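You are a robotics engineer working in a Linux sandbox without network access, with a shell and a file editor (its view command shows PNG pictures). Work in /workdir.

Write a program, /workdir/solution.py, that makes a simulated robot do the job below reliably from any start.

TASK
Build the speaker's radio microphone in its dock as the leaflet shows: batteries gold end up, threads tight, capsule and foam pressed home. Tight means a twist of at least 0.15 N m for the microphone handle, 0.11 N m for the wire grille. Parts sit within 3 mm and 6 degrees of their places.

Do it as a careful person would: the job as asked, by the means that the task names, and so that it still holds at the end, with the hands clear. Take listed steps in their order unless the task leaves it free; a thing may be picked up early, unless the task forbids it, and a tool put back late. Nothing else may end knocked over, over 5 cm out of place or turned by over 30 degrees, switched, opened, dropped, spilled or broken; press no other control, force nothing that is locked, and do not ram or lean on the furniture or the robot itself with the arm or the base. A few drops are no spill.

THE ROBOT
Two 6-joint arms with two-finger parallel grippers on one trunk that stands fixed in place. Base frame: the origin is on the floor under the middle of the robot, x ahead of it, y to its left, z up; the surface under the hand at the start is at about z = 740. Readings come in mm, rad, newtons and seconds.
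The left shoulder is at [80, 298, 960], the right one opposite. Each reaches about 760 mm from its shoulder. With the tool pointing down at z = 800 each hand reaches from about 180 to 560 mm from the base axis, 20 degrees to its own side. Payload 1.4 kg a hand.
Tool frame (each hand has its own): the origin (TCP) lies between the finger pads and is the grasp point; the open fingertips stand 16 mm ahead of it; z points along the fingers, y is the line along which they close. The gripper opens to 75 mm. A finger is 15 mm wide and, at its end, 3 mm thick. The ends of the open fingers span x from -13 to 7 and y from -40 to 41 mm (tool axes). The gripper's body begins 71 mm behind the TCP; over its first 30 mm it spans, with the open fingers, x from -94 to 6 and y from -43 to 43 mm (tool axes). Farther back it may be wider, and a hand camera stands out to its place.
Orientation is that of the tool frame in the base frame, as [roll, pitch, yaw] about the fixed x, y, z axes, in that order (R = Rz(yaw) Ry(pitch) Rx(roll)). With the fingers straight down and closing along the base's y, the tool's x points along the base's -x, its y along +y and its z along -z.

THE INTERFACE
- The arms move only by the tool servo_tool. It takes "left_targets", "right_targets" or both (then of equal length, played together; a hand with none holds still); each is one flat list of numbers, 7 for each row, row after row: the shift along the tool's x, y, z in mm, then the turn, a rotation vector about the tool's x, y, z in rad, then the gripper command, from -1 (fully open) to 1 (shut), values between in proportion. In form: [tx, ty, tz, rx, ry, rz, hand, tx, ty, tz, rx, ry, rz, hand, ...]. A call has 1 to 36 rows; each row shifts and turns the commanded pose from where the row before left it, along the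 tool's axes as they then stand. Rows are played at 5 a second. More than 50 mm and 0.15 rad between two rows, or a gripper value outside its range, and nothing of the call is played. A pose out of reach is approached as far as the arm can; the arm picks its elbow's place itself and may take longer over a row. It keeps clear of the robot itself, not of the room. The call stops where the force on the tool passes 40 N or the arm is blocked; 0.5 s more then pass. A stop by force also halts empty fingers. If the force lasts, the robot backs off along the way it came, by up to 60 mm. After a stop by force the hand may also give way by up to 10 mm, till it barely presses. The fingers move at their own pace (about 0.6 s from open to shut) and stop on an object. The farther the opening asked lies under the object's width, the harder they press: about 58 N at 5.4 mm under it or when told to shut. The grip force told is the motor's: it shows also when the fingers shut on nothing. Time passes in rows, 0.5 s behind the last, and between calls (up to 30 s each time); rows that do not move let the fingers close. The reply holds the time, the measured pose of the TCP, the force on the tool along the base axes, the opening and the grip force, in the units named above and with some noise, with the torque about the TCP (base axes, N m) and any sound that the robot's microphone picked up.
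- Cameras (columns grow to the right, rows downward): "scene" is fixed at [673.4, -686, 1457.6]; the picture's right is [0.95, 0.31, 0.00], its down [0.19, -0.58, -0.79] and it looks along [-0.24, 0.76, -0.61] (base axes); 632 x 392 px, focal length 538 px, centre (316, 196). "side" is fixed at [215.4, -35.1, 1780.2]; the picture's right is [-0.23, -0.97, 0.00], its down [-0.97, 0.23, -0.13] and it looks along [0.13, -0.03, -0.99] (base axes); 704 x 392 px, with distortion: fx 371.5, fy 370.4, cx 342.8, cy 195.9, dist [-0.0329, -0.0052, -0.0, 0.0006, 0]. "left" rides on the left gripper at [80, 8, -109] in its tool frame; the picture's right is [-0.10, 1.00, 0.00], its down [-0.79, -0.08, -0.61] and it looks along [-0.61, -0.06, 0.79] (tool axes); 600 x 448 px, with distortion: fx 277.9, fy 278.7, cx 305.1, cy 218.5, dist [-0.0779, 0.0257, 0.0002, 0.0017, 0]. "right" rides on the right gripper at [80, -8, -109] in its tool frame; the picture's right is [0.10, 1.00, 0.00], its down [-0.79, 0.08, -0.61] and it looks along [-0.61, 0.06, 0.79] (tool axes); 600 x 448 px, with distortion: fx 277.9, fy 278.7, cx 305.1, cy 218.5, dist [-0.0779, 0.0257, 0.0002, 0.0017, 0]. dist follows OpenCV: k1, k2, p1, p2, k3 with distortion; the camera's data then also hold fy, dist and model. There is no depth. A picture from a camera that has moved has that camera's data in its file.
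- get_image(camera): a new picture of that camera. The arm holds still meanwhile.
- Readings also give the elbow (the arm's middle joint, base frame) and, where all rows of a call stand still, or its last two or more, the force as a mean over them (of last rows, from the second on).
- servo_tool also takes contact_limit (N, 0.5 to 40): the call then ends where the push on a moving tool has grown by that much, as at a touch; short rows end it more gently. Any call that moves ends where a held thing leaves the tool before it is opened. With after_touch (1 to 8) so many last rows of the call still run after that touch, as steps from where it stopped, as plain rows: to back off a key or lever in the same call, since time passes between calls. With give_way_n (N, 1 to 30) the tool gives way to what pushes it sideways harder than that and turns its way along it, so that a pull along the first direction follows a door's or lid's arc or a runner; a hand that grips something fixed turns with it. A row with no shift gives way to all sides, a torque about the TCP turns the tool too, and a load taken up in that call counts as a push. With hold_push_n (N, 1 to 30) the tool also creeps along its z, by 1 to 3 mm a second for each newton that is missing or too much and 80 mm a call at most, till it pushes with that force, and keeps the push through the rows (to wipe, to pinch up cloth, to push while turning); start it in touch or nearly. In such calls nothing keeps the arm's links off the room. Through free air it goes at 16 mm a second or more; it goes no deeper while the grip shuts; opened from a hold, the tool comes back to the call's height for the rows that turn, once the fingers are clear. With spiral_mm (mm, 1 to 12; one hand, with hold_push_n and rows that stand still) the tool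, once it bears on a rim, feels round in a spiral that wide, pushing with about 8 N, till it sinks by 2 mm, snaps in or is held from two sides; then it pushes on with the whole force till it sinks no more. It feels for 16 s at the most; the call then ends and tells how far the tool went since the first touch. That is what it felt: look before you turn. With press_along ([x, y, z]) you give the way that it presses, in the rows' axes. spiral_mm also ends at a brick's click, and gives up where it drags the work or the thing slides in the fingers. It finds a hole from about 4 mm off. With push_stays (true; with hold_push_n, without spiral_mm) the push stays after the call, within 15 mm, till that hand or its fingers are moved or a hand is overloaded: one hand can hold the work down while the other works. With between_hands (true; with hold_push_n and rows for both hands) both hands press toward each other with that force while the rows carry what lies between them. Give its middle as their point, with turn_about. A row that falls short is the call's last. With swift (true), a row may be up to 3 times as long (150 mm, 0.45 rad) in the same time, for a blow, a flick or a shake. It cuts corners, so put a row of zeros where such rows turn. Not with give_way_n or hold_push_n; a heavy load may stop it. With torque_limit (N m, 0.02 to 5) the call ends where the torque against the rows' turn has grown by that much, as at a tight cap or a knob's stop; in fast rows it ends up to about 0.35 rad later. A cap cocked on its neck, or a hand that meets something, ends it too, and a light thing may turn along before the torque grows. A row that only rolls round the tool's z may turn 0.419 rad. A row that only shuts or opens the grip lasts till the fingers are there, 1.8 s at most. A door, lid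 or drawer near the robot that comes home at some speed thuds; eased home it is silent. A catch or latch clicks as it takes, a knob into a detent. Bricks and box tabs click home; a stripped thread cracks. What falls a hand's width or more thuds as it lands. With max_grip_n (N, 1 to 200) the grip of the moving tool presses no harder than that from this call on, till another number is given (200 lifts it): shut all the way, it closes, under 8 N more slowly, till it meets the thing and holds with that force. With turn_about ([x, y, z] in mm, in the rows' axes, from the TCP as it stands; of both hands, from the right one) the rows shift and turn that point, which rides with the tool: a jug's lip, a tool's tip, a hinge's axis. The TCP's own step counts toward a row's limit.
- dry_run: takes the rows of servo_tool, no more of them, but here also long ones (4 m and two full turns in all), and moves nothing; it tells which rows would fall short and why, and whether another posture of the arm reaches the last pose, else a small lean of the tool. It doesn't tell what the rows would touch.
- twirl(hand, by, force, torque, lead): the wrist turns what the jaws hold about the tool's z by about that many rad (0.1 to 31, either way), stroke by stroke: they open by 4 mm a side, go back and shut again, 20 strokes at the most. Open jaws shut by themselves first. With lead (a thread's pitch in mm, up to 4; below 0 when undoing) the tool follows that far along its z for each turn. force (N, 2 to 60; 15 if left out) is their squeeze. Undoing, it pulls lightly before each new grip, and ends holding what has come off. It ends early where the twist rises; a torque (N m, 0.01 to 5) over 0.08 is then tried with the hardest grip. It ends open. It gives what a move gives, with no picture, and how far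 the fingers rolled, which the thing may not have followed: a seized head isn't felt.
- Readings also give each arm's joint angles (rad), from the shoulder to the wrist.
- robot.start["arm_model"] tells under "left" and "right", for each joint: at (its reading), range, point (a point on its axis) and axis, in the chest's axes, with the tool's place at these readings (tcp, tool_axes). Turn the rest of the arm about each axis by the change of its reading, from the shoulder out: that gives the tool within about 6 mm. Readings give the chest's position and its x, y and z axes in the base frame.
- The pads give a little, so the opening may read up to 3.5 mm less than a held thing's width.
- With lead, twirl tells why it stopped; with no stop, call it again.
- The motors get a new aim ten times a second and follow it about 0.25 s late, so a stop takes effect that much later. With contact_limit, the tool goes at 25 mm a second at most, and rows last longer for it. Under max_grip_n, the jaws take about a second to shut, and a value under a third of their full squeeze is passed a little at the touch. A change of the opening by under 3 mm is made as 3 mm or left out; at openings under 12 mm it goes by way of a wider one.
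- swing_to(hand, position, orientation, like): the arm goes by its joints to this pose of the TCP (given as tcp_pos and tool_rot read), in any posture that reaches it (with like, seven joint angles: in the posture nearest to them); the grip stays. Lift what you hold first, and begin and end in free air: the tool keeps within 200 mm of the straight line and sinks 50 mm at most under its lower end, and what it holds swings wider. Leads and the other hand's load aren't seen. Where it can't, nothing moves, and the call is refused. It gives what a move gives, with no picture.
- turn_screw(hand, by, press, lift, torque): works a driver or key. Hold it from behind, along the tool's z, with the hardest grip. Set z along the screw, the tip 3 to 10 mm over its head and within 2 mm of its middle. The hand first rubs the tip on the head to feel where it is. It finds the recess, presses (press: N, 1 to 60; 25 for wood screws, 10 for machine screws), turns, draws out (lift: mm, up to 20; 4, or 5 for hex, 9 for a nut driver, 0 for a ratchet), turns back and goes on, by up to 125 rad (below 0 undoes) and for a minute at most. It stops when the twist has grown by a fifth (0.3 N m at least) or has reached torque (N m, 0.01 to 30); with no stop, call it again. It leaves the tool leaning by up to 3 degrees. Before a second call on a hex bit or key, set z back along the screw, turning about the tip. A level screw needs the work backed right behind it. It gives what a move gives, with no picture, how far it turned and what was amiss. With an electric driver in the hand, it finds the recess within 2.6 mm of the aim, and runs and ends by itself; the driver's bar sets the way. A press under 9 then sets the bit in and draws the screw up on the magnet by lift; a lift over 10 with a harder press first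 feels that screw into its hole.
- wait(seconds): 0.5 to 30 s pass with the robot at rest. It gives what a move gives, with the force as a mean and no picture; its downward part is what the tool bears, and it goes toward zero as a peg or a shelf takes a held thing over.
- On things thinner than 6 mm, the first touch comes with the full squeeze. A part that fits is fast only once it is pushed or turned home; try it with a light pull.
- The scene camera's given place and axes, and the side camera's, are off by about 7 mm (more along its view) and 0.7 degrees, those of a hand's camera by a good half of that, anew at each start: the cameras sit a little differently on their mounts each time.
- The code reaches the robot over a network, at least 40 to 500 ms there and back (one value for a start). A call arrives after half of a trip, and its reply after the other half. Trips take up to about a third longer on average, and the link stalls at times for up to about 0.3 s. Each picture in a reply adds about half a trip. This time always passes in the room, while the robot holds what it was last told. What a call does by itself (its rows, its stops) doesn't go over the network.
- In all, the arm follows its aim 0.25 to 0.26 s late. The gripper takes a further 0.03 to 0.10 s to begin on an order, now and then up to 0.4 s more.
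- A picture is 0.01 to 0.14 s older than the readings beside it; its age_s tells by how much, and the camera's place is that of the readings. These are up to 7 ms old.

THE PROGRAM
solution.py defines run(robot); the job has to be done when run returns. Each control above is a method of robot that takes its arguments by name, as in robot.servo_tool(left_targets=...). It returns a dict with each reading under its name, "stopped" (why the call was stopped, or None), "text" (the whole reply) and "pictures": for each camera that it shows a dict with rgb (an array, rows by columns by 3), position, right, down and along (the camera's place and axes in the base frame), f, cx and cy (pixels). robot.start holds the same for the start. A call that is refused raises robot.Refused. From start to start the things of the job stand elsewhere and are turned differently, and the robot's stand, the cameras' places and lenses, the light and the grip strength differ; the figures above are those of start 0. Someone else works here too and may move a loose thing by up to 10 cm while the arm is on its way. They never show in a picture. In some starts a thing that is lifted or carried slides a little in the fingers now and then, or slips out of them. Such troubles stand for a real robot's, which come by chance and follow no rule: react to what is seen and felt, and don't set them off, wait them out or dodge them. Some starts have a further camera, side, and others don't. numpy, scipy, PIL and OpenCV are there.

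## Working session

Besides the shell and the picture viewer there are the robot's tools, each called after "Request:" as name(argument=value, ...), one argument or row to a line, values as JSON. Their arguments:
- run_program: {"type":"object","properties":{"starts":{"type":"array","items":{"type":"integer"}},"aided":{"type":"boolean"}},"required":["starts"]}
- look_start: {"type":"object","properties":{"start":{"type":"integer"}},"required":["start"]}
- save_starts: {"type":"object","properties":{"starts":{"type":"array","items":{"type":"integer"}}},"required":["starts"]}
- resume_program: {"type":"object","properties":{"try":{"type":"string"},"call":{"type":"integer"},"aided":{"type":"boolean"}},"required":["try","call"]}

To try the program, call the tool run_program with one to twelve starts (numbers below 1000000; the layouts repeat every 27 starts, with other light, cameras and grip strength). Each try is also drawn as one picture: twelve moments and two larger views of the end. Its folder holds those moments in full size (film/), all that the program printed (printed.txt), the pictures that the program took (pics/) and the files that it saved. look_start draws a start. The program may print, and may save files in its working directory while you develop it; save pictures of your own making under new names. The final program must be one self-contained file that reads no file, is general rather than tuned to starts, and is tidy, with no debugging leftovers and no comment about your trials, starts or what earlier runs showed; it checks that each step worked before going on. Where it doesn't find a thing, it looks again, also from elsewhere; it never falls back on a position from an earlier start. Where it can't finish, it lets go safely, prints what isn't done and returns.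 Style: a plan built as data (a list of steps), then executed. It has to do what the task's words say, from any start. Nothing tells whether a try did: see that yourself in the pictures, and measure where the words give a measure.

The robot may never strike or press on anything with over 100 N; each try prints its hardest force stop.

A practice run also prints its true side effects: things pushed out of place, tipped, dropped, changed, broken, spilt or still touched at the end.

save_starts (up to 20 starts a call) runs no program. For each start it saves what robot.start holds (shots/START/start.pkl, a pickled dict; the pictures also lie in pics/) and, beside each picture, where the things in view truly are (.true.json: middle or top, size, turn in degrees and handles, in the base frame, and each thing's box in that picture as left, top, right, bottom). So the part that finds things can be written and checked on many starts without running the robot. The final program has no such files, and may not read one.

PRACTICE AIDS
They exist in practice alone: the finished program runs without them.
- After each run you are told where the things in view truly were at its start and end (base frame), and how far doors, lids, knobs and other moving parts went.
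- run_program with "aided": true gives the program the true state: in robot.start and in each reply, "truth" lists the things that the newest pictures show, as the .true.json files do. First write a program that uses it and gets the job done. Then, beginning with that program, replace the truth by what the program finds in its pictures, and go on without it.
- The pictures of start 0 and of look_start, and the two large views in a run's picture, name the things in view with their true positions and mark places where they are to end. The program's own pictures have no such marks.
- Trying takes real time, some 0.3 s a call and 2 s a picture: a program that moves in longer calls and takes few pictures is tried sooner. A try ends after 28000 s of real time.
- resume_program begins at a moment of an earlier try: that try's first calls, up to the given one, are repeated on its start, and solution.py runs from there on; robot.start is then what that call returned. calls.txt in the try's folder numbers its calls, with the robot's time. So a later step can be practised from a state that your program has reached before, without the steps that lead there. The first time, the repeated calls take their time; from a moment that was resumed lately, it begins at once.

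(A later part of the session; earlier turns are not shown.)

```bash
cd /workdir && cat src/g_cell.py src/h_finding.py
```

```text
# ---------------------------------------------------------------- the robot at its table

PARTS = ['dock', 'barrel', 'battery', 'battery', 'handle', 'six-sided ring', 'channel ring', 'capsule', 'grille', 'foam']
FIXTURES = ['cell holder', 'capsule holder']
SHELF = block(250, 920, 790, 865, 45)


class Cell:
    """Moves the arms clear of what is known, and keeps the belief up to date from pictures."""

    def __init__(self, robot):
        self.robot, self.belief = robot, Belief()
        self.arms = [Arm(name, robot.start, self.belief) for name in ('left', 'right')]
        self.things = [Thing(self.belief, name, SHAPES[name]) for name in PARTS + FIXTURES]
        self.dock, self.parts = self.things[0], self.things[:len(PARTS)]
        self.low, self.high = np.array([150., -450.]), np.array([480., 450.])
        self.reply, self.heard, self.active = robot.start, '', self.arms[0]

    def other(self, arm):
        return self.arms[arm is self.arms[0]]

    def known(self):
        return [t for t in self.things if t.known]

    def stack(self):
        return [t for t in self.known() if t.name == 'dock' or t.stacked]

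    def call(self, control, **arguments):
        try:
            self.reply = getattr(self.robot, control)(**arguments)
        except self.robot.Refused as refusal:
            raise Setback(f'a call was refused: {refusal}') from None
        self.heard += str(self.reply.get('heard', ''))
        for arm in self.arms:
            arm.read(self.reply)
        return self.reply

    def play(self, arm, rows, **options):
        """Plays rows; tells why they stopped, or None."""
        self.active = arm
        for i in range(0, len(rows), 36):
            flat = [number for row in rows[i:i + 36] for number in row]
            stopped = self.call('servo_tool', **{arm.name + '_targets': flat}, **options)['stopped']
            if stopped:
                arm.aim, arm.adrift = arm.reading, True
                return stopped
        return None

    def anchor(self, arm):
        """A stop leaves the commanded pose in doubt; a swing to where the arm stands sets it anew."""
        arm.aim, arm.droop, arm.adrift = arm.reading, np.zeros(6), False
        self.call('swing_to', hand=arm.name, position=arm.told[:3, 3].tolist(), like=np.insert(arm.aim, 2, 0).tolist(),
                  orientation=Rotation.from_matrix(arm.told[:3, :3]).as_euler('xyz').tolist())

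    def follow(self, arm, path, pace=1., free=True, push=0., **options):
        """Moves along joint angles. In free air, what the arm misses its goal by is learnt as droop."""
        aims, lag = arm.aims(path, pace, push)
        stopped = self.play(arm, arm.rows(arm.chain.fk(np.vstack([arm.aim, aims]))), **options)
        arm.lag = lag
        if not stopped:
            arm.aim = aims[-1]
            miss = path[-1] - arm.q
            if free and np.abs(miss).max() > .2:
                arm.aim, arm.adrift = arm.reading, True
                raise Setback(f'the {arm.name} arm did not arrive')
            if free and arm.force[2] < 4:
                arm.droop = np.clip(arm.droop + np.where(np.abs(miss) > .012, .9, .4) * miss, -.06, .06)
        elif 'torque' not in stopped:
            raise Setback(f'the {arm.name} arm was stopped: {stopped}')
        return stopped

    def slide(self, arm, goal, pace=1., **options):
        """Moves the tool along a straight line."""
        start = arm.world()
        swing = rotvec(goal[:3, :3] @ start[:3, :3].T)
        t = np.linspace(0, 1, int(max(norm((goal - start)[:3, 3]) / 20, norm(swing) / .2)) + 2)[1:, None]
        poses = frame(start[:3, 3] + t * (goal - start)[:3, 3], rot(t * swing) @ start[:3, :3])
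        return self.follow(arm, [arm.reach(T) for T in poses], pace, **options)

    def settle(self, arm, goal, within=1.5, tries=3):
        for _ in range(tries):
            if arm.miss(goal) > within:
                self.follow(arm, [arm.reach(goal)])

    def open(self, arm, opening):
        arm.opening, arm.grip = min(opening, FULL_OPENING), None
        self.play(arm, arm.rows([frame()] * 2))

    def clasp(self, arm, grip):
        arm.opening, arm.grip = 0, grip
        self.play(arm, arm.rows([frame()] * 2), max_grip_n=grip.force)

    def clearance(self, arm, q, opening, ignore=(), load=None, alone=False):
        """The least gap, mm, between the arm in each posture and everything else; `load` is points in tool axes."""
        P, r = arm.balls(q, opening)
        hand, own = slice(0, len(r) - 10), slice(len(r) - 4, len(r))
        gaps = [(norm(P[:, hand, None] - P[:, None, own]) - r[hand, None] - r[own]).min((1, 2))]
        if load is not None:
            P, r = np.concatenate([apply(arm.fk(q), load), P], 1), np.r_[np.zeros(len(load)), r]
        if not alone:
            other = self.other(arm)
            Q, s = other.balls(other.q, other.width)
            Q, s, big = Q[s > 9], s[s > 9], r > 9
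            gaps.append((norm(P[:, big, None] - Q) - r[big, None] - s).min((1, 2)) - 25)
        x, y, height = P[..., 0], P[..., 1], P[..., 2] - TABLE
        field = [self.low, self.high] + [t.middle()[:2] + 8 * X[:2] for t in self.parts if t.known and not t.parent]
        (_, right), (back, left) = np.min(field, 0), np.max(field, 0)
        beside = np.maximum(right - y, y - left)
        field = np.min([(back + 15 + .7 * height - x) * .8, np.maximum(60 - beside, height - 90)], 0)
        gaps += [(field - r).min(1), (SHELF.gap(P) - r)[:, :-4].min(1)]
        gaps.append((height - r * np.where(r > 4, 1.4, 1))[:, r > 0].min(1) * 2 + 6)
        for thing in self.things:
            if thing.known and thing not in ignore and thing is not arm.load:
                gaps.append((thing.shape.gap(apply(inv(thing.world()), P)) - r).min(1))
        return np.min(gaps, 0)

    def back_off(self, arm):
        """Lifts the hand straight up till it and its load are clear."""
        Q = arm.ik(raised(arm.world(), np.arange(0, 130, 10)))
        Q = Q[np.cumprod(arm.room(Q) > -.02) > 0]
        if len(Q) > 1:
            clear = self.clearance(arm, Q, arm.width, load=arm.load_points()) > 15
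            self.follow(arm, Q[:max(clear.argmax() if clear.any() else len(Q), 2) + 1], .4, free=False)

    def route(self, arm, goal):
        """The shortest clear way by the joints to that posture, over up to two stops."""
        start, opening, load = arm.q, max(arm.width, arm.opening), arm.load_points()
        stops = []
        for q in (start, goal):
            T = arm.fk(q)
            inward = unit((arm.base.pose[:3, 3] - T[:3, 3]) * [1, 1, 0])
            stops += [arm.ik(frame(up * Z + back * inward) @ T)
                      for up, back in ((50, 0), (110, 0), (170, 0), (0, 70), (70, 70), (140, 140), (50, -60))]
            stops += [np.r_[q[0], *bends, np.pi / 2, q[5]] for bends in ((0, 1.7, 1.35), (.1, 1.25, 1.1), (.5, .85, .8))]
        stops = [q for q in stops if arm.room(q) > .02]
        ways = [[]] + [[a] for a in stops] + [[a, b] for a in stops for b in stops if a is not b]
        ways = [np.array([start, *way, goal]) for way in ways]
        ends = self.clearance(arm, np.array([start, goal]), opening, load=load)
        best, best_slack = None, -np.inf
        for way in sorted(ways, key=lambda w: norm(np.diff(w, axis=0) * [1, 1, 1, .6, .6, .3]).sum()):
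            Q = np.vstack([np.linspace(a, b, int(np.abs((b - a) * [1, 1, 1, .6, .6, .4]).max() / .04) + 2)
                           for a, b in zip(way, way[1:])])
            P = arm.fk(Q)[:, :3, 3]
            need = np.min([0 * P[:, 0] + 30, *(ends[i] - 3 + .2 * norm(P - P[i]) for i in (0, -1))], 0)
            slack = (self.clearance(arm, Q, opening, load=load) - need).min()
            if load is not None:
                L = apply(arm.fk(Q), load)
                overhang = self.low[0] - 15 - L[..., 0].mean(1).min()
                slack = min(slack, (L[..., 2].min(1) - TABLE - need + 10).min(), -min(overhang / 10, 10))
            if slack > best_slack:
                best, best_slack = way[1:], slack
            if slack >= 0:
                break
        if best_slack < -12:
            raise Setback(f'the {arm.name} arm has no clear way')
        return best

    def travel(self, arm, goal):
        if arm.adrift:
            self.anchor(arm)
        self.follow(arm, self.route(arm, goal), .45 if arm.load else 1)

    def park(self, arm):
        goal = arm.ik(frame(arm.base.pose[:3, 3] * [1, 1, 0] + 1010 * Z) @ turn(Z, .9 * arm.side) @ frame(240 * X) @ DOWN)
        if np.abs(goal - arm.q).max() > .2:
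            self.travel(arm, goal)

    def bodies(self):
        return self.things + [body for arm in self.arms for body in (arm.palm, *arm.fingers.values())]

    def look(self, arm):
        """Takes a picture and fuses all that is recognised in it."""
        for _ in range(4):
            data = self.robot.get_image(camera=arm.name)['pictures'][arm.name]
            if not arm.has_crept(data):
                break
            self.call('wait', seconds=.5)
        view = View(Picture(data, arm.woods), arm.camera, self.bodies())
        if not arm.load:
            for thing in arm.fingers.values():
                fit = view.fit(thing)
                if fit and fit.score > .6:
                    view.adopt(thing, fit)
        view.align(self.things)
        for thing in sorted(self.known(), key=lambda t: -t.shape.size / norm(apply(view.placed(t), t.shape.middle))):
            view.track(thing)
        return view
# ---------------------------------------------------------------- finding things

SURVEY = [(290, 330, 980, 0, 0), (420, 340, 980, 15, 25), (440, 190, 960, -40, 28),
          (400, 30, 950, -15, 25), (280, 30, 960, -55, 0), (270, 170, 970, 15, -3)]
SLOPES = {'dock': [0], 'barrel': [0, 90, 180], 'battery': [0, 90, 180], 'handle': [90, 0, 180], 'six-sided ring': [0],
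          'channel ring': [0], 'capsule': [90, 180, 0], 'grille': [0, 79, 100, 119, 140, 159, 180],
          'foam': [0, 90, 120, 150, 180], 'cell holder': [0], 'capsule holder': [0]}
REVERSIBLE = ['barrel', 'battery', 'handle', 'capsule']
DEPTH = 220
Sighting = namedtuple('Sighting', 'score name view pixel attitude level')


def resting(shape, place, attitude=np.eye(4)):
    """The pose on the table with that attitude and the shape's middle over `place`."""
    lowest = apply(attitude, shape.points - shape.middle)[:, 2].min()
    return frame([*place[:2], TABLE - lowest]) @ attitude @ frame(-shape.middle)


def attitudes(name, perched):
    """The ways in which a thing may rest on the table or on something else, each as a list of its turns."""
    shape = SHAPES[name]
    for slope in np.radians(range(0, 181 if shape.height > 10 else 91, 18) if perched else SLOPES[name]):
        if np.sin(slope) < .01:
            yield turn(Z, np.radians(np.arange(0, 360 / shape.folds, 12) if shape.folds else [0])) @ turn(Y, slope)
        else:
            rolls = turn(Z, np.arange(4) * np.pi / 2 / shape.folds if shape.folds else [0])
            yield (SPINS[:, None] @ turn(Y, slope) @ rolls).reshape(-1, 4, 4)


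class Finder(Cell):
    """Finds things as patches of their colour that nothing known explains, and vets each find in other pictures."""

    def missing(self):
        return [t for t in self.things if t.pose is None]

    def recall(self, view):
        view.camera.parent.moved_to(view.reading)

    def return_to_now(self):
        for arm in self.arms:
            arm.read(self.reply)

    def under(self, view, pixel, shape, attitude, level=None):
        """The pose whose middle shows at that pixel, resting on the table or with the middle at that level."""
        C = view.camera.world()
        ray = C[:3, :3] @ view.picture.ray(pixel)
        lowest = apply(resting(shape, (0, 0), attitude), shape.middle)[2]
        lift = max(level - lowest, 0) if level else 0
        return raised(resting(shape, C[:3, 3] + ray * (lowest + lift - C[2, 3]) / min(ray[2], -.05), attitude), lift)

    def explained(self, view, bodies):
        """The pixels that those bodies cover."""
        mask = np.zeros(view.picture.classes.shape, np.uint8)
        for body in bodies:
            for solid in body.shape.solids if body.known else ():
                P = apply(view.placed(body), solid.points)
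                P = P[P[:, 2] > .5 * norm(P[:, :2])]
                if len(P) > 2:
                    cv2.fillConvexPoly(mask, cv2.convexHull(np.round(view.picture.pixel(P)).astype(np.int32)), 1)
        return cv2.dilate(mask, np.ones((5, 5), np.uint8)) > 0

    def patches(self, view, name, free):
        """The middles of the patches that have about the colour and size of that thing."""
        shape, pic, C = SHAPES[name], view.picture, view.camera.world()
        mask = (np.isin(pic.classes, shape.colours[shape.colours != OTHER]) & free).astype(np.uint8)
        mask = cv2.morphologyEx(mask, cv2.MORPH_CLOSE, np.ones((3, 3), np.uint8))
        if shape.radius > 20:
            mask = cv2.morphologyEx(mask, cv2.MORPH_OPEN, np.ones((3, 3), np.uint8))
        for u, v, w, h, area in cv2.connectedComponentsWithStats(mask)[2][1:]:
            if area >= 20:
                pixel = np.array([u + (w - 1) / 2, v + (h - 1) / 2])
                middle = apply(self.under(view, pixel, shape, frame()), shape.middle)
                corners = unit(pic.ray(pixel + np.array([[-w, 0], [w, 0], [0, -h], [0, h]]) / 2))
                span = norm(corners[::2] - corners[1::2]).max() * norm(middle - C[:3, 3])
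                if 120 < middle[0] < 820 and abs(middle[1]) < 620 and .7 < span / shape.size < 2.6:
                    yield pixel

    def sight(self, view, name, pixel, level=None):
        """The pose of that thing which fits best round a pixel."""
        shape, to_camera, found = SHAPES[name], inv(view.camera.world()), []
        sigma = [3, 3, 10, .15, .15, .15] if level else [3, 3, 5, .05, .05, .15]
        for rank, turns in enumerate(attitudes(name, level)):
            W = self.under(view, pixel, shape, turns[0], level)
            blockers, middle, tries = view.blockers(shape, to_camera @ W), apply(W, shape.middle), []
            reach = int(min(3 + .35 * shape.size * view.picture.focal[0] / apply(to_camera, middle)[2], 25))
            for attitude in turns:
                line = view.outline(shape, to_camera @ frame(middle) @ attitude @ frame(-shape.middle), blockers, 4)
                if line and line.share > .5:
                    tries.append((*view.search(line.pixels, line.normals, (reach / 3.5) ** 2 * np.eye(2)), attitude))
            for shift, _, attitude in sorted(tries, key=lambda t: -t[1])[:3]:
                W = self.under(view, pixel + shift, shape, attitude, level)
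                A = adjoint(inv(W) @ frame(apply(W, shape.middle)))
                fit = view.fit_shape(shape, to_camera @ W, blockers, A * np.square(sigma) @ A.T)
                if fit and fit.count > 20:
                    W = W @ step(fit.step)
                    found.append(Sighting(fit.score * fit.share ** .5 * (.93 if rank and not level else 1), name, view,
                                          view.picture.pixel(apply(to_camera @ W, shape.middle)),
                                          frame(R=W[:3, :3]) if level else attitude, level))
        return max(found, key=lambda s: s.score, default=None)

    def vet(self, thing, sighting, views, bar=.5):
        """Takes a sighting into the belief, whichever way round fits better, if most pictures bear it out."""
        before, view = self.belief.snapshot(), sighting.view
        best, best_score = before, .55 if sighting.level else 0
        for attitude in (sighting.attitude, sighting.attitude @ DOWN)[:1 + (thing.name in REVERSIBLE)]:
            self.belief.restore(before)
            self.recall(view)
            thing.lay(self.under(view, sighting.pixel, thing.shape, attitude, sighting.level), 60, .2)
            if sighting.level:
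                thing.loosen(thing.spread([0, 0, 8, .15, .15, 0], frame(thing.middle())))
            view.pin(thing, sighting.pixel, 2)
            scores = []
            for other in sorted(views, key=lambda v: (v.camera is not view.camera, norm(v.reading - view.reading))):
                self.recall(other)
                other.track(thing)
                if other.shows(thing):
                    scores.append(other.seen[thing].score)
            if np.sum(np.array(scores) > bar) >= max(2, .55 * len(scores)) and np.mean(scores) > best_score:
                best, best_score = self.belief.snapshot(), np.mean(scores)
        self.belief.restore(best)

    def hunt(self, views, names):
        """Looks on the table for the missing things of those names."""
        sightings = []
        for view in views:
            self.recall(view)
            free = ~self.explained(view, view.bodies)
            for name in dict.fromkeys(t.name for t in self.missing() if t.name in names):
                sightings += [self.sight(view, name, pixel) for pixel in self.patches(view, name, free)]
        vetted = []
        for s in sorted((s for s in sightings if s and s.score > .4), key=lambda s: -s.score):
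            thing = next((t for t in self.missing() if t.name == s.name), None)
            if thing and vetted.count(thing) < 6:
                self.recall(s.view)
                middles = [apply(s.view.placed(t), t.shape.middle) for t in self.known()]
                if all(norm(np.cross(m, unit(s.view.picture.ray(s.pixel)))) > 12 for m in middles):
                    vetted.append(thing)
                    self.vet(thing, s, views)
        self.return_to_now()

    def crossings(self, views, thing):
        """The likeliest places, on the table or on a thing, where lines of sight to patches of a part's colour meet."""
        lines, places, colours = [], [], set(thing.shape.colours) - {OTHER}
        for view in views:
            self.recall(view)
            alike = [body for body in view.bodies if colours & set(body.shape.colours)]
            C, pixels = view.camera.world(), self.patches(view, thing.name, ~self.explained(view, alike))
            lines += [(C[:3, 3], unit(C[:3, :3] @ view.picture.ray(pixel))) for pixel in pixels]
        for eye, ray in lines:
            P = eye + np.outer((TABLE + np.arange(4, 220, 3) - eye[2]) / min(ray[2], -.05), ray)
            support = sum(np.exp(-(2 * norm(np.cross(P - e, r)) / thing.shape.size) ** 2) for e, r in lines)
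            gaps = [P[:, 2] - TABLE - 15] + [t.shape.gap(apply(inv(t.world()), P)) for t in self.known()]
            support *= np.min(gaps, 0) < thing.shape.size + 5
            support *= ((P[:, :2] > self.low - 70) & (P[:, :2] < self.high + 70)).all(1)
            places.append((support.max(), P[support.argmax()]))
        self.return_to_now()
        best = []
        for support, place in sorted(places, key=lambda p: -p[0]):
            if support > 1.3 and all(norm(place - other) > 15 for other in best):
                best.append(place)
        return best[:4]

    def sight_jointly(self, views, name, place, perched):
        """The pose of that thing near a place which fits best in the nearest pictures taken together."""
        shape, steps, lookouts, found = SHAPES[name], np.arange(-18, 18.1, 1.5), [], []
        shifts = np.stack(np.meshgrid(steps, steps, steps if perched else [0]), -1).reshape(-1, 3)
        for view in views:
            self.recall(view)
            C, pic = inv(view.camera.world()), view.picture
            middle, blockers = apply(C, place), view.blockers(shape, C @ frame(place - shape.middle))
            if middle[2] > 50 and pic.inside(pic.pixel(middle), 15) and not view.hidden(middle[None], blockers)[0]:
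                offsets = np.round(pic.pixel(apply(C, place + shifts)) - pic.pixel(middle)).astype(int).clip(-40, 40)
                lookouts.append((norm(middle), view, C, blockers, offsets))
        lookouts = sorted(lookouts, key=lambda lookout: lookout[0])[:5]
        for attitude in np.concatenate(list(attitudes(name, perched))) if len(lookouts) > 1 else ():
            W = frame(place) @ attitude @ frame(-shape.middle) if perched else resting(shape, place, attitude)
            total = np.zeros(len(shifts))
            for _, view, C, blockers, offsets in lookouts:
                if line := view.outline(shape, C @ W, blockers, 4):
                    reach = np.abs(offsets).max()
                    fits = cv2.dilate(view.picture.match(line.pixels, line.normals, reach), np.ones((3, 3)))
                    total += fits[offsets[:, 1] + reach, offsets[:, 0] + reach] * line.share ** .5
            _, view, C, _, _ = lookouts[0]
            middle = apply(W, shape.middle) + shifts[total.argmax()]
            found.append(Sighting(total.max() / len(lookouts) * (.9 if perched else 1), name, view,
                                  view.picture.pixel(apply(C, middle)), attitude, middle[2] if perched else None))
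        return max(found, key=lambda s: s.score, default=None)

    def sight_fallen(self, views, thing, place):
        """The best sightings of a part near a place, on the table and on top of something."""
        high = place[2] > TABLE + thing.shape.size + 15
        sightings = [self.sight_jointly(views, thing.name, place, perched) for perched in (True, False) if perched or not high]
        self.return_to_now()
        return sorted((s for s in sightings if s and s.score > .3), key=lambda s: -s.score)

    def hunt_fallen(self, views, thing):
        """Looks for a part that may lie anyhow, or lean or lie on something, and takes close pictures to make sure."""
        leads = [(self.sight_fallen(views, thing, place), place) for place in self.crossings(views, thing)]
        for _, place in sorted((lead for lead in leads if lead[0]), key=lambda lead: -lead[0][0].score)[:2]:
            if thing.pose is None:
                close = self.inspect(place)
                for sighting in self.sight_fallen(views + close, thing, place):
                    if thing.pose is None:
                        self.vet(thing, sighting, close, .45)
                self.return_to_now()

    def sweep(self, shift=(0, 0, 0), yaw=0):
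        """Pictures of the whole table from both hands."""
        views = []
        for arm in self.arms:
            self.park(self.other(arm))
            arm.opening = FULL_OPENING
            for x, y, z, heading, tilt in SURVEY:
                q = arm.ik(frame(np.add([x, y * arm.side, z], shift)) @ turn(Z, np.radians(heading + yaw) * arm.side)
                           @ turn(Y, -np.radians(tilt)) @ DOWN)
                if arm.room(q) > .02 and self.clearance(arm, q[None], FULL_OPENING)[0] > 20:
                    self.travel(arm, q)
                    views.append(self.look(arm))
        return views

    def measure_field(self, views):
        """The field is where the things stand, widened to both sides as far as the table shows bare wood."""
        known = self.known()
        middles = np.array([t.middle()[:2] for t in known])
        self.low, self.high = middles.min(0), middles.max(0)
        self.high[0] = max(t.middle()[0] + t.shape.radius * (t.pose[2, 2] > .9) for t in known)
        xs, ys = np.arange(self.low[0], self.low[0] + DEPTH, 6), np.arange(-480, 480, 6)
        P = np.stack(np.meshgrid(xs, ys, [TABLE]), -1).reshape(-1, 3)
        bare = np.min([t.shape.gap(apply(inv(t.world()), P)) for t in known], 0) < 12
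        for view in views:
            self.recall(view)
            Q = apply(inv(view.camera.world()), P)
            uv = view.picture.pixel(Q)
            bare |= (Q[:, 2] > .7 * norm(Q[:, :2])) & view.picture.inside(uv) & (view.picture.class_at(uv) == WOOD)
        ends = np.r_[-480, ys[bare.reshape(len(ys), -1).mean(1) < .9], 480]
        self.low[1] = min(self.low[1], ends[ends < self.low[1]].max(initial=-480) + 12)
        self.high[1] = max(self.high[1], ends[ends > self.high[1]].min(initial=480) - 12)
        self.return_to_now()

    def seek(self, views, fallen):
        """One picture does not tell how a fallen grille lies, so after a mishap it is sought in several at once."""
        for _ in range(2):
            self.hunt(views, set(SHAPES) - ({'grille'} if fallen else set()))
        for thing in self.missing() if fallen else ():
            if thing.name in PARTS[1:]:
                self.hunt_fallen(views, thing)

    def survey(self, wanted, views=(), fallen=False):
        """Looks the table over, and again from other places as long as one of those things is missing."""
        found = list(views)
        for shift, yaw in (((0, 0, 0), 0), ((25, 40, -15), 30), ((25, -40, -15), -25)):
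            if any(thing.pose is None for thing in wanted):
                found += self.sweep(shift, yaw)
                self.seek(found[-24:], fallen)
        return found

    def inspect(self, place):
        """Pictures of a place from as different sides as the nearer arm can take."""
        arm = min(self.arms, key=lambda arm: norm(place - arm.base.pose[:3, 3]))
        self.park(self.other(arm))
        arm.opening = FULL_OPENING
        T = SPINS[::2, None, None] @ turn(Y, np.radians([0, -20, -40]))[:, None] @ DOWN @ SPINS[::6] @ frame(-140 * Z)
        Q = arm.ik(frame(place) @ T.reshape(-1, 4, 4))
        Q = Q[arm.room(Q) > .05]
        Q = Q[self.clearance(arm, Q, FULL_OPENING) > 25] if len(Q) else Q
        eyes = apply(arm.fk(Q), arm.camera.pose[:3, 3])
        novelty, views = 100 + norm((eyes - place)[:, :2]) / 2, []
        for _ in range(3 * (len(Q) > 0)):
            i = (novelty - 15 * norm(Q - arm.q)).argmax()
            novelty = np.minimum(novelty, norm(eyes - eyes[i]))
            self.travel(arm, Q[i])
            views.append(self.look(arm))
        return views

    def review(self, places):
        """Looks at those places, forgets the things that are not where they were, and seeks them.

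        What sits on a forgotten thing is taken to have gone with it. A joined part counts as loose again only if it
        turns up well away from its seat or, while it is not yet fast, askew.
        """
        views, doubted = [view for place in places for view in self.inspect(place)], []
        for thing in self.known():
            scores = [v.seen[thing].score for v in views if v.shows(thing)]
            if thing.known and scores and np.median(scores) < (.25 if thing.stacked and thing.done else .45):
                doubted.append((thing, thing.parent, thing.pose, thing.world()))
                thing.pose = None
        self.seek(views, fallen=True)
        self.survey(self.parts, views, fallen=True)
        for thing, parent, pose, before in doubted:
            if thing.pose is None:
                unmoved = parent or thing.name not in PARTS[1:]
            else:
                moved = norm(thing.middle() - apply(before, thing.shape.middle))
                askew = moved > 4 or abs(thing.world()[:3, 2] @ before[:3, 2]) < .985
                unmoved = parent and moved < 20 and (thing.done or thing.turned or thing.snapped or not askew)
            if unmoved:
                thing.put(parent, pose, [1, 1, 1, .02, .02, .1])
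            elif parent or len(self.stack()) == 1:
                thing.done = False
        for thing in self.things:
            thing.done &= not thing.stacked or thing.parent.done
```

```bash
cd /workdir && cat src/i_planning.py src/j_handling.py
```

```text
# ---------------------------------------------------------------- choosing grasps

PITCHES = np.radians([0, 7, -7, *range(15, 136, 15), *range(-15, -136, -15)])
PAD_SPOTS = [(0, 0), (0, 6), (0, 11), (2, 13), (-2, 13)]
HOP, SHOVE = 7., 35.
# A part may be laid down at these slopes, at these costs. The grille tends to roll away, unless its BALL lies in the
# CRADLE that the bore of the capsule holder makes.
LYING = {90: 1, 79: 14, 119: 12}
BALL, CRADLE = 28.6 * Z, 38.3 * Z
TIP = frame([-.5, 0, -15.2])
Hold = namedtuple('Hold', 'pose cost slant')
Grip = namedtuple('Grip', 'width give force holds leeway', defaults=[2.2])
Goal = namedtuple('Goal', 'pose rise')
Grasps = namedtuple('Grasps', 'poses cost slant grip opening')
Choice = namedtuple('Choice', 'cost arm grasp grip opening direct')


def across(*heights):
    return [Hold(frame(h * Z) @ turn(Y, pitch) @ DOWN @ frame([-x, 0, -ahead]), ahead / 12 + .1 * i, abs(pitch))
            for i, h in enumerate(heights) for pitch in PITCHES for x, ahead in PAD_SPOTS]


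def endwise(length):
    return [Hold(frame(length / 2 * Z) @ turn(X, side * np.pi / 2) @ frame([-x, 0, -ahead]), 4 + ahead / 12, np.pi)
            for side in (-1, 1) for x, ahead in PAD_SPOTS]


def by_wall(radius):
    """One fingertip in the bore, only half way down, so that the ring can start onto the neck."""
    return [Hold(frame([0, side * radius, 4.6 + 3 * abs(pitch)]) @ turn(Y, pitch) @ DOWN @ frame([1, 0, -15.2]), 0, abs(pitch))
            for side in (-1, 1) for pitch in np.radians([0, -7, 7, -15])]


# A part is joined in its first grip, slanted by SLANTS at most if that can be helped; a second grip only shifts it.
GRIPS = {
    'dock': [Grip(62, 5, 58, across(24))],
    'barrel': [Grip(36, 5, 45, across(56, 42))],
    'battery': [Grip(13.4, 4, 25, across(42, 28)), Grip(50, 5, 15, endwise(50))],
    'handle': [Grip(38, 5, 58, across(66, 45))],
    'six-sided ring': [Grip(8, 6, 10, by_wall(18), 1.2), Grip(44, 16, 4, across(5))],
    'channel ring': [Grip(39.7, 5, 15, across(5))],
    'capsule': [Grip(22.4, 4, 45, across(20)), Grip(32, 5, 20, endwise(32))],
    'grille': [Grip(47.4, 6, 40, across(27))],
    'foam': [Grip(58.5, 20, 3, across(20))],
}
SLANTS = {'dock': .9, 'barrel': .7, 'battery': .7, 'handle': 1.6, 'six-sided ring': .3, 'channel ring': .6,
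          'capsule': 1.6, 'grille': .6, 'foam': .8}


def grasps(name, grip, spare):
    """Tool poses on a part, by spin and kind, with the cost of each and each kind's slant to the part's axis."""
    shape, opening = SHAPES[name], min(grip.width + spare, FULL_OPENING)
    G, cost, slant = (np.array(column) for column in zip(*grip.holds))
    balls = hand_balls(opening + 7 * (shape.folds == 6))
    clear = ((shape.gap(apply(G, balls[:, :3])) - balls[:, 3]).min(1) > 1) | (G[:, 1, 3] ** 2 > 100) & (shape.folds == 6)
    on_flats = (np.arange(24) % 4 == 2) | (shape.folds != 6)
    return Grasps(SPINS[:, None] @ G[clear], np.where(on_flats[:, None], cost[clear], np.inf), slant[clear], grip, opening)


def headroom(shape, W, T):
    """How far the hand must rise from T for its fingertips to clear a shape at W."""
    top = apply(W, shape.skin)[..., 2].max(-1)
    return np.maximum(top - apply(T, [[-6, 0, 15], [7, 0, 15]])[..., 2].min(-1) + 14, 40)


def sunk(T, opening):
    """How far the hand would reach into the table at each tool pose."""
    balls = hand_balls(opening)
    lowest = (T[..., 2, :3] @ balls[:, :3].T - balls[:, 3] * np.where(balls[:, 3] > 4, 1.5, 1)).min(-1)
    return TABLE + .4 - lowest - T[..., 2, 3]


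class Planner(Finder):
    """Finds the hand and grasp that bring a part to its goal, by way of the table where no single grasp serves."""

    def strain(self, arm, T, rise, opening):
        """A cost for working at each tool pose and `rise` above it; endless where that cannot be done."""
        fine = (sunk(T, opening) <= 0) & (T[..., 2, 2] < .05)
        T, rise = T[fine], np.broadcast_to(rise, fine.shape)[fine]
        cost = np.full(fine.shape, np.inf)
        if len(T):
            room = np.minimum(arm.room(arm.ik(T)), arm.room(arm.ik(raised(T, rise))))
            tight = 8 * np.maximum(.15 - room, 0) + 300 * np.maximum(.045 - room, 0)
            askew = 2 * (1 + T[:, 2, 2]) + 30 * np.maximum(np.abs(T[:, 2, 1]) - .12, 0)
            cost[fine] = np.where(room > .006, tight + askew, np.inf)
        return cost

    def crowding(self, arm, T, rise, opening, own=(), close=()):
        """A cost for the nearness of things on the way down to each tool pose; fingers may come near `close` ones."""
        gap = np.full(len(T), np.inf)
        for share in (0, .5, 1):
            q = np.nan_to_num(arm.ik(raised(T, share * np.asarray(rise))))
            gap = np.minimum(gap, self.clearance(arm, q, opening, [*own, *close], alone=True))
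        balls = hand_balls(opening)
        for thing in close:
            if thing not in own:
                gaps = thing.shape.gap(apply(inv(thing.world()) @ raised(T, 3), balls[:, :3])) - balls[:, 3]
                gap = np.minimum(gap, (gaps + np.where(balls[:, 3] < 4, 3, -3)).min(1).clip(max=5) * 3 - 6)
        return np.where(gap > 0, np.maximum(14 - gap, 0) / 5 + 3 * np.maximum(4 - gap, 0), np.inf)

    def workable(self, arm, T, rise, opening, own=(), close=()):
        cost = self.strain(arm, T, rise, opening)
        fine = np.isfinite(cost)
        if fine.any():
            cost[fine] += self.crowding(arm, T[fine], np.broadcast_to(rise, fine.shape)[fine], opening, own, close)
        return cost

    def free_spots(self, thing, margin):
        """Places on the table among the things, with the gap that a thing's middle would have there."""
        xs = np.arange(self.low[0] + margin / 6, min(self.high[0] - margin, self.low[0] + DEPTH), 12)
        ys = np.arange(self.low[1] + margin, self.high[1] - margin, 12)
        P = np.stack(np.meshgrid(xs, ys, [TABLE + 5]), -1).reshape(-1, 3)
        others = [t for t in self.known() if t is not thing and not t.parent]
        gaps = [norm((P - t.middle())[:, :2]) - t.shape.radius - 45 * (t.name == 'dock')
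                if t.pose[2, 2] > .9 and t.name in PARTS else t.shape.gap(apply(inv(t.pose), P)) for t in others]
        return P, np.min(gaps, 0)

    def way_stations(self, thing):
        """Poses in which a part may be set down to be taken anew, upright or lying, each with a cost."""
        P, gap = self.free_spots(thing, 25)
        gap = gap - max(thing.shape.size, 30)
        reach = np.sort([norm((P - arm.base.pose[:3, 3])[:, :2]) for arm in self.arms], 0)
        cost = np.maximum(45 - gap, 0) / 12 + np.maximum(reach[1] - 430, 0) / 120 + np.abs(reach[0] - 380) / 150
        cost += sum(3 * (norm((P - place)[:, :2]) < 50) for place in thing.stops) + np.where(gap < 8, np.inf, 0)
        stations, upright = [], thing.world()[2, 2] > .9
        for rank in range(8):
            i = cost.argmin()
            if np.isfinite(cost[i]):
                extra = max(45 - gap[i], 0) / 12
                stations.append((resting(thing.shape, P[i]), extra))
                stations += [(resting(thing.shape, P[i], spin @ turn(Y, np.radians(slope))), extra + risk + 9 * upright)
                             for spin in SPINS[::3] for slope, risk in LYING.items()
                             if slope in SLOPES[thing.name] and rank < 3]
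                cost[norm(P - P[i]) < 70] = np.inf
        holder = self.things[-1]
        if thing.name == 'grille' and not upright and holder.known:
            extra = 1 + sum(3 * (norm((holder.middle() - place)[:2]) < 30) for place in thing.stops)
            stations += [(holder.pose @ frame(CRADLE) @ spin @ turn(Y, slope) @ frame(-BALL), extra)
                         for spin in SPINS for slope in np.radians([83, 95, 110, 125])]
        return stations

    def strains(self, thing, pose, grasp):
        """By arm, spin and kind of grasp, the cost of holding the part at that pose."""
        T = pose @ grasp.poses
        return np.array([self.strain(arm, T, headroom(thing.shape, pose, T), grasp.opening) for arm in self.arms])

    def finishes(self, thing, goal, grasp):
        """Likewise for its goal, where it may be turned about its axis as its seat allows."""
        slant, T = SLANTS[thing.name], goal.pose @ grasp.poses
        rise, fit = np.maximum(headroom(thing.shape, goal.pose, T), goal.rise), grasp.slant < 1.9
        cost = np.full((2, *rise.shape), np.inf)
        for a, arm in enumerate(self.arms):
            cost[a][:, fit] = self.workable(arm, T[:, fit], rise[:, fit], grasp.grip.width + 8, [thing], self.stack())
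        cost += np.where(grasp.slant > slant, 11 + 3 * (grasp.slant - slant), 4 * (grasp.slant / slant) ** 2)
        return np.minimum(cost, np.roll(cost, 12, 1)) if thing.name == 'barrel' else cost.min(1, keepdims=True)

    def detours(self, thing, goal):
        """The way stations, each with the cost of going on from there to the goal."""
        stations, grasp = self.way_stations(thing), grasps(thing.name, GRIPS[thing.name][0], 16)
        onward = end = self.finishes(thing, goal, grasp).min(1, keepdims=True)
        there = [self.strains(thing, pose, grasp).min(1, keepdims=True) + extra for pose, extra in stations]
        for _ in range(2):
            rest = [(cost + grasp.cost.min(0) + onward).min() + HOP for cost in there]
            onward = np.min([end] + [cost + r for cost, r in zip(there, rest)], 0)
        return [(pose, extra + r) for (pose, extra), r in zip(stations, rest) if np.isfinite(r)]

    def cheapest(self, thing, grasp, onward, best, direct):
        """Improves on a choice if one of these grasps, with that cost of going on, can."""
        W, near = thing.world(), self.stack() if thing.parent else ()
        for arm, total in zip(self.arms, self.strains(thing, W, grasp) + grasp.cost + onward):
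            order = np.argsort(total, None)
            for first in range(0, len(order), 100):
                i = np.unravel_index(order[first:first + 100], total.shape)
                if total[i][0] < best.cost:
                    T = W @ grasp.poses[i]
                    cost = total[i] + self.crowding(arm, T, headroom(thing.shape, W, T), grasp.opening, [thing], near)
                    if cost.min() < best.cost:
                        best = Choice(cost.min(), arm, grasp.poses[i][cost.argmin()], grasp.grip, grasp.opening, direct)
        return best

    def choose(self, thing, goal=None):
        """The best way to take a part for that goal or, with none, to set it aside; and where it may be set down."""
        kinds = [(grasps(thing.name, grip, spare), penalty) for grip in GRIPS[thing.name] for spare, penalty in ((20, 0), (9, 4))]
        best, stations = Choice(np.inf, None, None, None, None, False), []
        for grasp, penalty in kinds[:2] if goal else ():
            if best.cost > penalty + 2:
                best = self.cheapest(thing, grasp, self.finishes(thing, goal, grasp) + penalty, best, True)
        if best.cost > HOP + 2:
            stations = self.detours(thing, goal) if goal else self.way_stations(thing)
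            for grasp, penalty in kinds if stations else ():
                if best.cost > HOP + penalty + 2:
                    onward = [self.strains(thing, pose, grasp).min(1, keepdims=True) + rest for pose, rest in stations]
                    best = self.cheapest(thing, grasp, np.min(onward, 0) + penalty, best, False)
        return best, stations

    def hindrance(self, thing, goal, cost):
        """A loose part without which this one could be taken at a much lower cost."""
        loose = [t for t in self.known() if t.name in PARTS[1:] and t is not thing and not t.parent]
        for other in sorted(loose, key=lambda t: norm(t.middle() - thing.middle()))[:3]:
            pose, other.pose = other.pose, None
            freed = self.choose(thing, goal)[0].cost
            other.pose = pose
            if freed + HOP + 3 < cost and self.choose(other)[0].cost < 10:
                return other
        return None

    def leeway(self, thing, shift=np.zeros(3)):
        """The gap that a part would have to the other things if it were shifted."""
        P = apply(thing.world(), thing.shape.skin) + shift
        return min(t.shape.gap(apply(inv(t.world()), P)).min() for t in self.known() if t is not thing)

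    def best_shove(self, thing):
        """The arm, its first pose and the stroke with which shut fingertips push a part into the open."""
        middle, top = thing.middle(), apply(thing.world(), thing.shape.skin)[:, 2].max()
        turns = (SPINS[::2, None] @ turn(Y, np.radians([0, -20, -40])) @ DOWN @ SPINS[::6, None, None] @ TIP).reshape(-1, 4, 4)
        best, best_cost = None, 40
        for way in SPINS[:, :3, 0]:
            end = (middle + SHOVE * way)[:2]
            if self.leeway(thing, 10 * way) > self.leeway(thing) - 2 and (end > self.low).all() and (end < self.high).all():
                gain = min(self.leeway(thing, SHOVE * way), 25) - 8 * abs(way @ thing.world()[:3, 2])
                for extra, level in ((0, max(top - 7, middle[2])), (3, middle[2] - 2)):
                    line = np.r_[middle[:2], level] - np.outer(np.arange(80), way)
                    T = frame(line[(thing.shape.gap(apply(inv(thing.world()), line)) > 10).argmax()]) @ turns
                    for arm in self.arms:
                        cost = self.workable(arm, T, 45, 0) + extra - gain
                        if cost.min() < best_cost:
                            cost += self.workable(arm, frame((SHOVE + 5) * way) @ T, 45, 0, [thing])
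                            if cost.min() < best_cost:
                                best, best_cost = (arm, T[cost.argmin()], (SHOVE + 5) * way), cost.min()
        return best

    def shadow(self, thing, P):
        """What it would cost to fetch a part with the microphone standing at each of those places."""
        grip = GRIPS[thing.name][-(thing.shape.folds == 6)]
        grasp, costs = grasps(thing.name, grip, 12), [np.full(len(P), 40)]
        T = thing.world() @ grasp.poses
        for arm in self.arms:
            hop = np.clip((norm((P - arm.base.pose[:3, 3])[:, :2]) - 420) / 100, 0, 1)
            cost = self.strain(arm, T, 40, grasp.opening) + grasp.cost
            fine = np.flatnonzero(np.isfinite(cost))
            fine = fine[::len(fine) // 150 + 1]
            if len(fine):
                poses, askew = T.reshape(-1, 4, 4)[fine], grasp.slant[fine % T.shape[1]] > SLANTS[thing.name]
                cost = cost.ravel()[fine] + self.crowding(arm, poses, 40, grasp.opening, [thing, self.dock])
                centres, r = arm.balls(arm.ik(poses), grasp.opening)
                for C, c, regrasp in zip(centres[:, r > 6], cost, askew):
                    width = np.where(C[:, 2] - r[r > 6] < TABLE + 25, 56, 28) + r[r > 6] - 300 * (C[:, 2] > TABLE + 270)
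                    gap = (norm(P[:, None, :2] - C[:, :2]) - width).min(1)
                    costs.append(c + np.where(gap > 4, np.maximum(30 - gap, 0) / 10, 30) + HOP * np.maximum(hop, regrasp))
        return np.min(costs, 0)

    def site(self, dock):
        """Where the dock should stand: in good reach from above, and out of the way to the other parts."""
        P, gap = self.free_spots(dock, 56)
        P, gap = np.vstack([P[gap > 64], dock.middle()]), np.r_[gap[gap > 64], 100]
        reach = np.min([norm((P - arm.base.pose[:3, 3])[:, :2]) for arm in self.arms], 0)
        cost = np.maximum(reach - 330, 0) ** 2 / 400 + np.maximum(270 - reach, 0) / 5
        cost += np.maximum(90 - gap, 0) / 10 + np.maximum(290 - P[:, 0], 0) / 8
        cost[:-1] += HOP
        for thing in self.known():
            if thing.name in PARTS[1:]:
                cost += self.shadow(thing, P)
        return frame([*P[cost.argmin(), :2], TABLE])
# ---------------------------------------------------------------- picking and placing

class Handler(Planner):
    def refit(self, view, thing):
        """Seeks a held part that has slid or swung in the fingers."""
        pose, tries = thing.pose, []
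        for swing in np.radians(np.arange(-60, 61, 12)):
            thing.pose = turn(Y, swing) @ pose
            fit = view.fit(thing, 6 * thing.play())
            tries.append((fit.score * fit.share ** .2 - .15 * abs(swing) if fit else 0, thing.pose))
        score, moved = max(tries, key=lambda t: t[0])
        thing.pose = pose
        if score > max(view.seen[thing].score + .1, .45):
            thing.pose, thing.sighted = moved, False
            thing.loosen(6 * thing.play())
            view.track(thing)

    def find_socket(self, view):
        """The dock's turn shows by its socket alone, so that is sought all round."""
        (_, M, blockers), doubt = view.setting(self.dock), np.diag([.5, .5, .3, 0, 0, .08]) ** 2
        fits = [(view.fit_shape(SOCKET, M @ turn(Z, a), blockers, doubt, False), a) for a in np.radians(range(-84, 90, 12))]
        score, angle = max([(0, 0)] + [(fit.score, a + fit.step[5]) for fit, a in fits if fit and fit.count > 20])
        if score > .5 and abs(angle) > .04:
            self.dock.pose = self.dock.pose @ turn(Z, angle)
            self.dock.loosen(self.dock.spread([0, 0, 0, 0, 0, .03]))

    def confirm(self, arm, *things):
        """Takes a picture, and makes sure that those things and the load, unless squashed, are where they should be."""
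        for _ in range(2):
            if arm.load and not arm.holds():
                raise Setback(f'the {arm.load.name} has slipped out')
            view, load = self.look(arm), arm.load if arm.load and arm.grip.give < 10 else None
            if view.shows(load, .15) and view.seen[load].score < .45 and not load.shape.ball:
                self.refit(view, load)
            astray = [t for t in (load, *things) if view.shows(t, .3) and view.seen[t].score < .35]
            if not astray:
                if self.stack() == [self.dock] and view.shows(self.dock, .3):
                    self.find_socket(view)
                return view
            self.call('wait', seconds=1)
        raise Setback(f'the {astray[0].name} is not where it should be')

    def locate(self, arm, thing):
        """Looks at a part till it stands still, and takes it to lie the other way round if it shows better so."""
        for _ in range(4):
            before = thing.middle()
            view = self.confirm(arm, thing)
            if norm(thing.middle() - before) < 4:
                break
        if thing.name in REVERSIBLE and not thing.parent and view.shows(thing):
            belief, score = self.belief.snapshot(), view.seen[thing].score
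            thing.lay(thing.pose @ turn(Y, np.pi, thing.shape.middle), 6, .15)
            view.track(thing)
            if not view.shows(thing) or view.seen[thing].score < score + .12:
                self.belief.restore(belief)

    def come_down(self, arm, goal):
        """Lowers the open hand, the last stretch slowly."""
        self.slide(arm, raised(goal, 9), .45)
        self.slide(arm, goal, .15)
        self.settle(arm, goal, 3, 3)
        self.settle(arm, goal, 5, 2)
        if norm((arm.world() - goal)[:3, 3]) > 6:
            raise Setback(f'something is in the way of the {arm.name} hand')

    def pick(self, thing, choice):
        """Takes a part up; tells whether it still lay as the grasp was chosen for."""
        arm, planned = choice.arm, thing.world() @ choice.grasp
        self.park(self.other(arm))
        arm.opening = choice.opening
        rise = headroom(thing.shape, thing.world(), planned)
        self.travel(arm, arm.reach(raised(planned, rise)))
        self.locate(arm, thing)
        if norm(unstep(inv(planned) @ thing.world() @ choice.grasp) * [1, 1, 1, 40, 40, 40]) > 12:
            return False
        self.settle(arm, raised(thing.world() @ choice.grasp, rise), 4, 2)
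        self.come_down(arm, thing.world() @ choice.grasp)
        self.confirm(arm, thing)
        goal = thing.world() @ choice.grasp
        self.settle(arm, goal, choice.grip.leeway, 4)
        self.clasp(arm, choice.grip)
        if not arm.holds():
            raise Setback(f'the {thing.name} was missed')
        held = inv(arm.world()) @ thing.world()
        axis, middle = held[:3, 2], apply(held, thing.shape.middle)
        squared = unit(axis * ([0, 1, 0] if abs(axis[1]) > .7 else [1, 0, 1]))
        aside = apply(inv(choice.grasp), thing.shape.middle)[1]
        swings = np.multiply([.01 + abs(aside) / 400, .025, .03], not thing.shape.ball)
        thing.put(arm, frame((aside - middle[1]) * Y) @ turn(np.cross(axis, squared), 1., middle) @ held,
                  [1, .3 + abs(aside) / 25, .8, *swings], frame(middle))
        arm.load, thing.seat = thing, None
        self.slide(arm, raised(goal, rise), .5)
        self.settle(arm, raised(goal, rise), 6, 2)
        self.confirm(arm)
        return True

    def carry(self, arm, poses, rise, cost=0):
        """Brings the held part over the best of those poses, and tells which that is."""
        thing = arm.load
        T = poses @ inv(thing.pose)
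        drop = np.clip(sunk(T, arm.width + 8) + .01, 0, 6)
        rises = np.maximum(headroom(thing.shape, poses, T), rise)
        cost = cost + drop + self.workable(arm, raised(T, drop), rises - drop, arm.width + 8, [thing], self.stack())
        cost += .3 * np.abs(np.nan_to_num(arm.ik(T)[:, 5]))
        i = cost.argmin()
        if not np.isfinite(cost[i]):
            raise Setback(f'the {thing.name} cannot be put there as it is held')
        self.travel(arm, arm.reach(raised(T[i], rise)))
        return i

    def line_up(self, arm, goal):
        """Holds the hand at a goal that each new picture may correct."""
        for _ in range(3):
            self.slide(arm, goal(), .3)
            self.settle(arm, goal(), 1.1, 3)
            self.confirm(arm, self.dock)
            if arm.miss(goal()) < 1.8:
                break

    def let_go(self, arm, thing, spare=16):
        """Opens, and lifts the hand clear of the part."""
        self.open(arm, arm.grip.width + spare if arm.grip else arm.opening)
        arm.load = None
        self.slide(arm, raised(arm.world(), headroom(thing.shape, thing.world(), arm.world())), .45)

    def set_down(self, arm, stations, blind=False):
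        """Puts the held part on the table at the best of those poses, each given with a cost."""
        thing = arm.load
        poses = np.concatenate([pose @ SPINS for pose, _ in stations])
        pose = poses[self.carry(arm, poses, 40, np.repeat([cost for _, cost in stations], len(SPINS)))]
        if not blind:
            self.confirm(arm)
        self.slide(arm, raised(pose, 8) @ inv(thing.pose), .45)
        if thing.shape.ball and not blind:
            self.line_up(arm, lambda: raised(pose, 4) @ inv(thing.pose))
        goal = pose @ inv(thing.pose)
        self.settle(arm, raised(goal, 6), 3, 1)
        self.slide(arm, raised(goal, -2.5), .12, free=False, push=thing.shape.ball * 1.5)
        self.follow(arm, [arm.q], free=False, push=WEIGHTS.get(thing.name, 0) + .5)
        thing.lay(pose, 3, .06)
        thing.stops.append(thing.middle())
        self.let_go(arm, thing)
        self.confirm(arm, thing)

    def shove(self, thing):
        """Pushes a part that lies hemmed in out into the open, or tips one that stands on its head, if it can."""
        low = not thing.parent and thing.middle()[2] < TABLE + 55
        if low and (self.leeway(thing) < 12 or thing.pose[2, 2] < -.9) and (shove := self.best_shove(thing)):
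            arm, first, stroke = shove
            self.park(self.other(arm))
            arm.opening = 0
            self.travel(arm, arm.reach(raised(first, 45)))
            self.confirm(arm, thing)
            self.come_down(arm, first)
            self.slide(arm, frame(stroke) @ first, .12, free=False)
            thing.pose = None
            raise Setback(f'the {thing.name} had to be pushed clear')

    def fetch(self, thing, goal):
        """Gets a part into a hand that can take it to its goal."""
        for _ in range(8):
            part, (choice, stations) = thing, self.choose(thing, goal)
            if choice.cost > 2.5 * HOP and (other := self.hindrance(thing, goal, choice.cost)):
                part, (choice, stations) = other, self.choose(other)
            if choice.cost > 3.5 * HOP:
                self.shove(thing)
            if not choice.arm:
                raise Setback(f'no hand can take the {thing.name}')
            if self.pick(part, choice):
                if choice.direct:
                    return choice.arm
                self.set_down(choice.arm, stations)
        raise Setback(f'the {thing.name} does not come into a fit grasp')

    def free_hand(self, arm, blind):
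        """Sets down what the hand still holds, in a steady pose if it can, opens it and lifts it clear."""
        thing = arm.load
        if thing and (not arm.holds() or 'left the tool' in str(self.reply.get('stopped'))):
            thing.pose = thing.parent = arm.load = None
        if arm.grip and not arm.load:
            self.open(arm, arm.width + 14)
        self.back_off(arm)
        if arm.load:
            stations, hanging = self.way_stations(thing), SPINS[::6] @ DOWN @ frame(R=thing.pose[:3, :3])
            anyhow = [(resting(thing.shape, pose[:3, 3], attitude), cost + 40)
                      for pose, cost in stations if pose[2, 2] > .9 for attitude in hanging]
            self.set_down(arm, stations + anyhow, blind)
```

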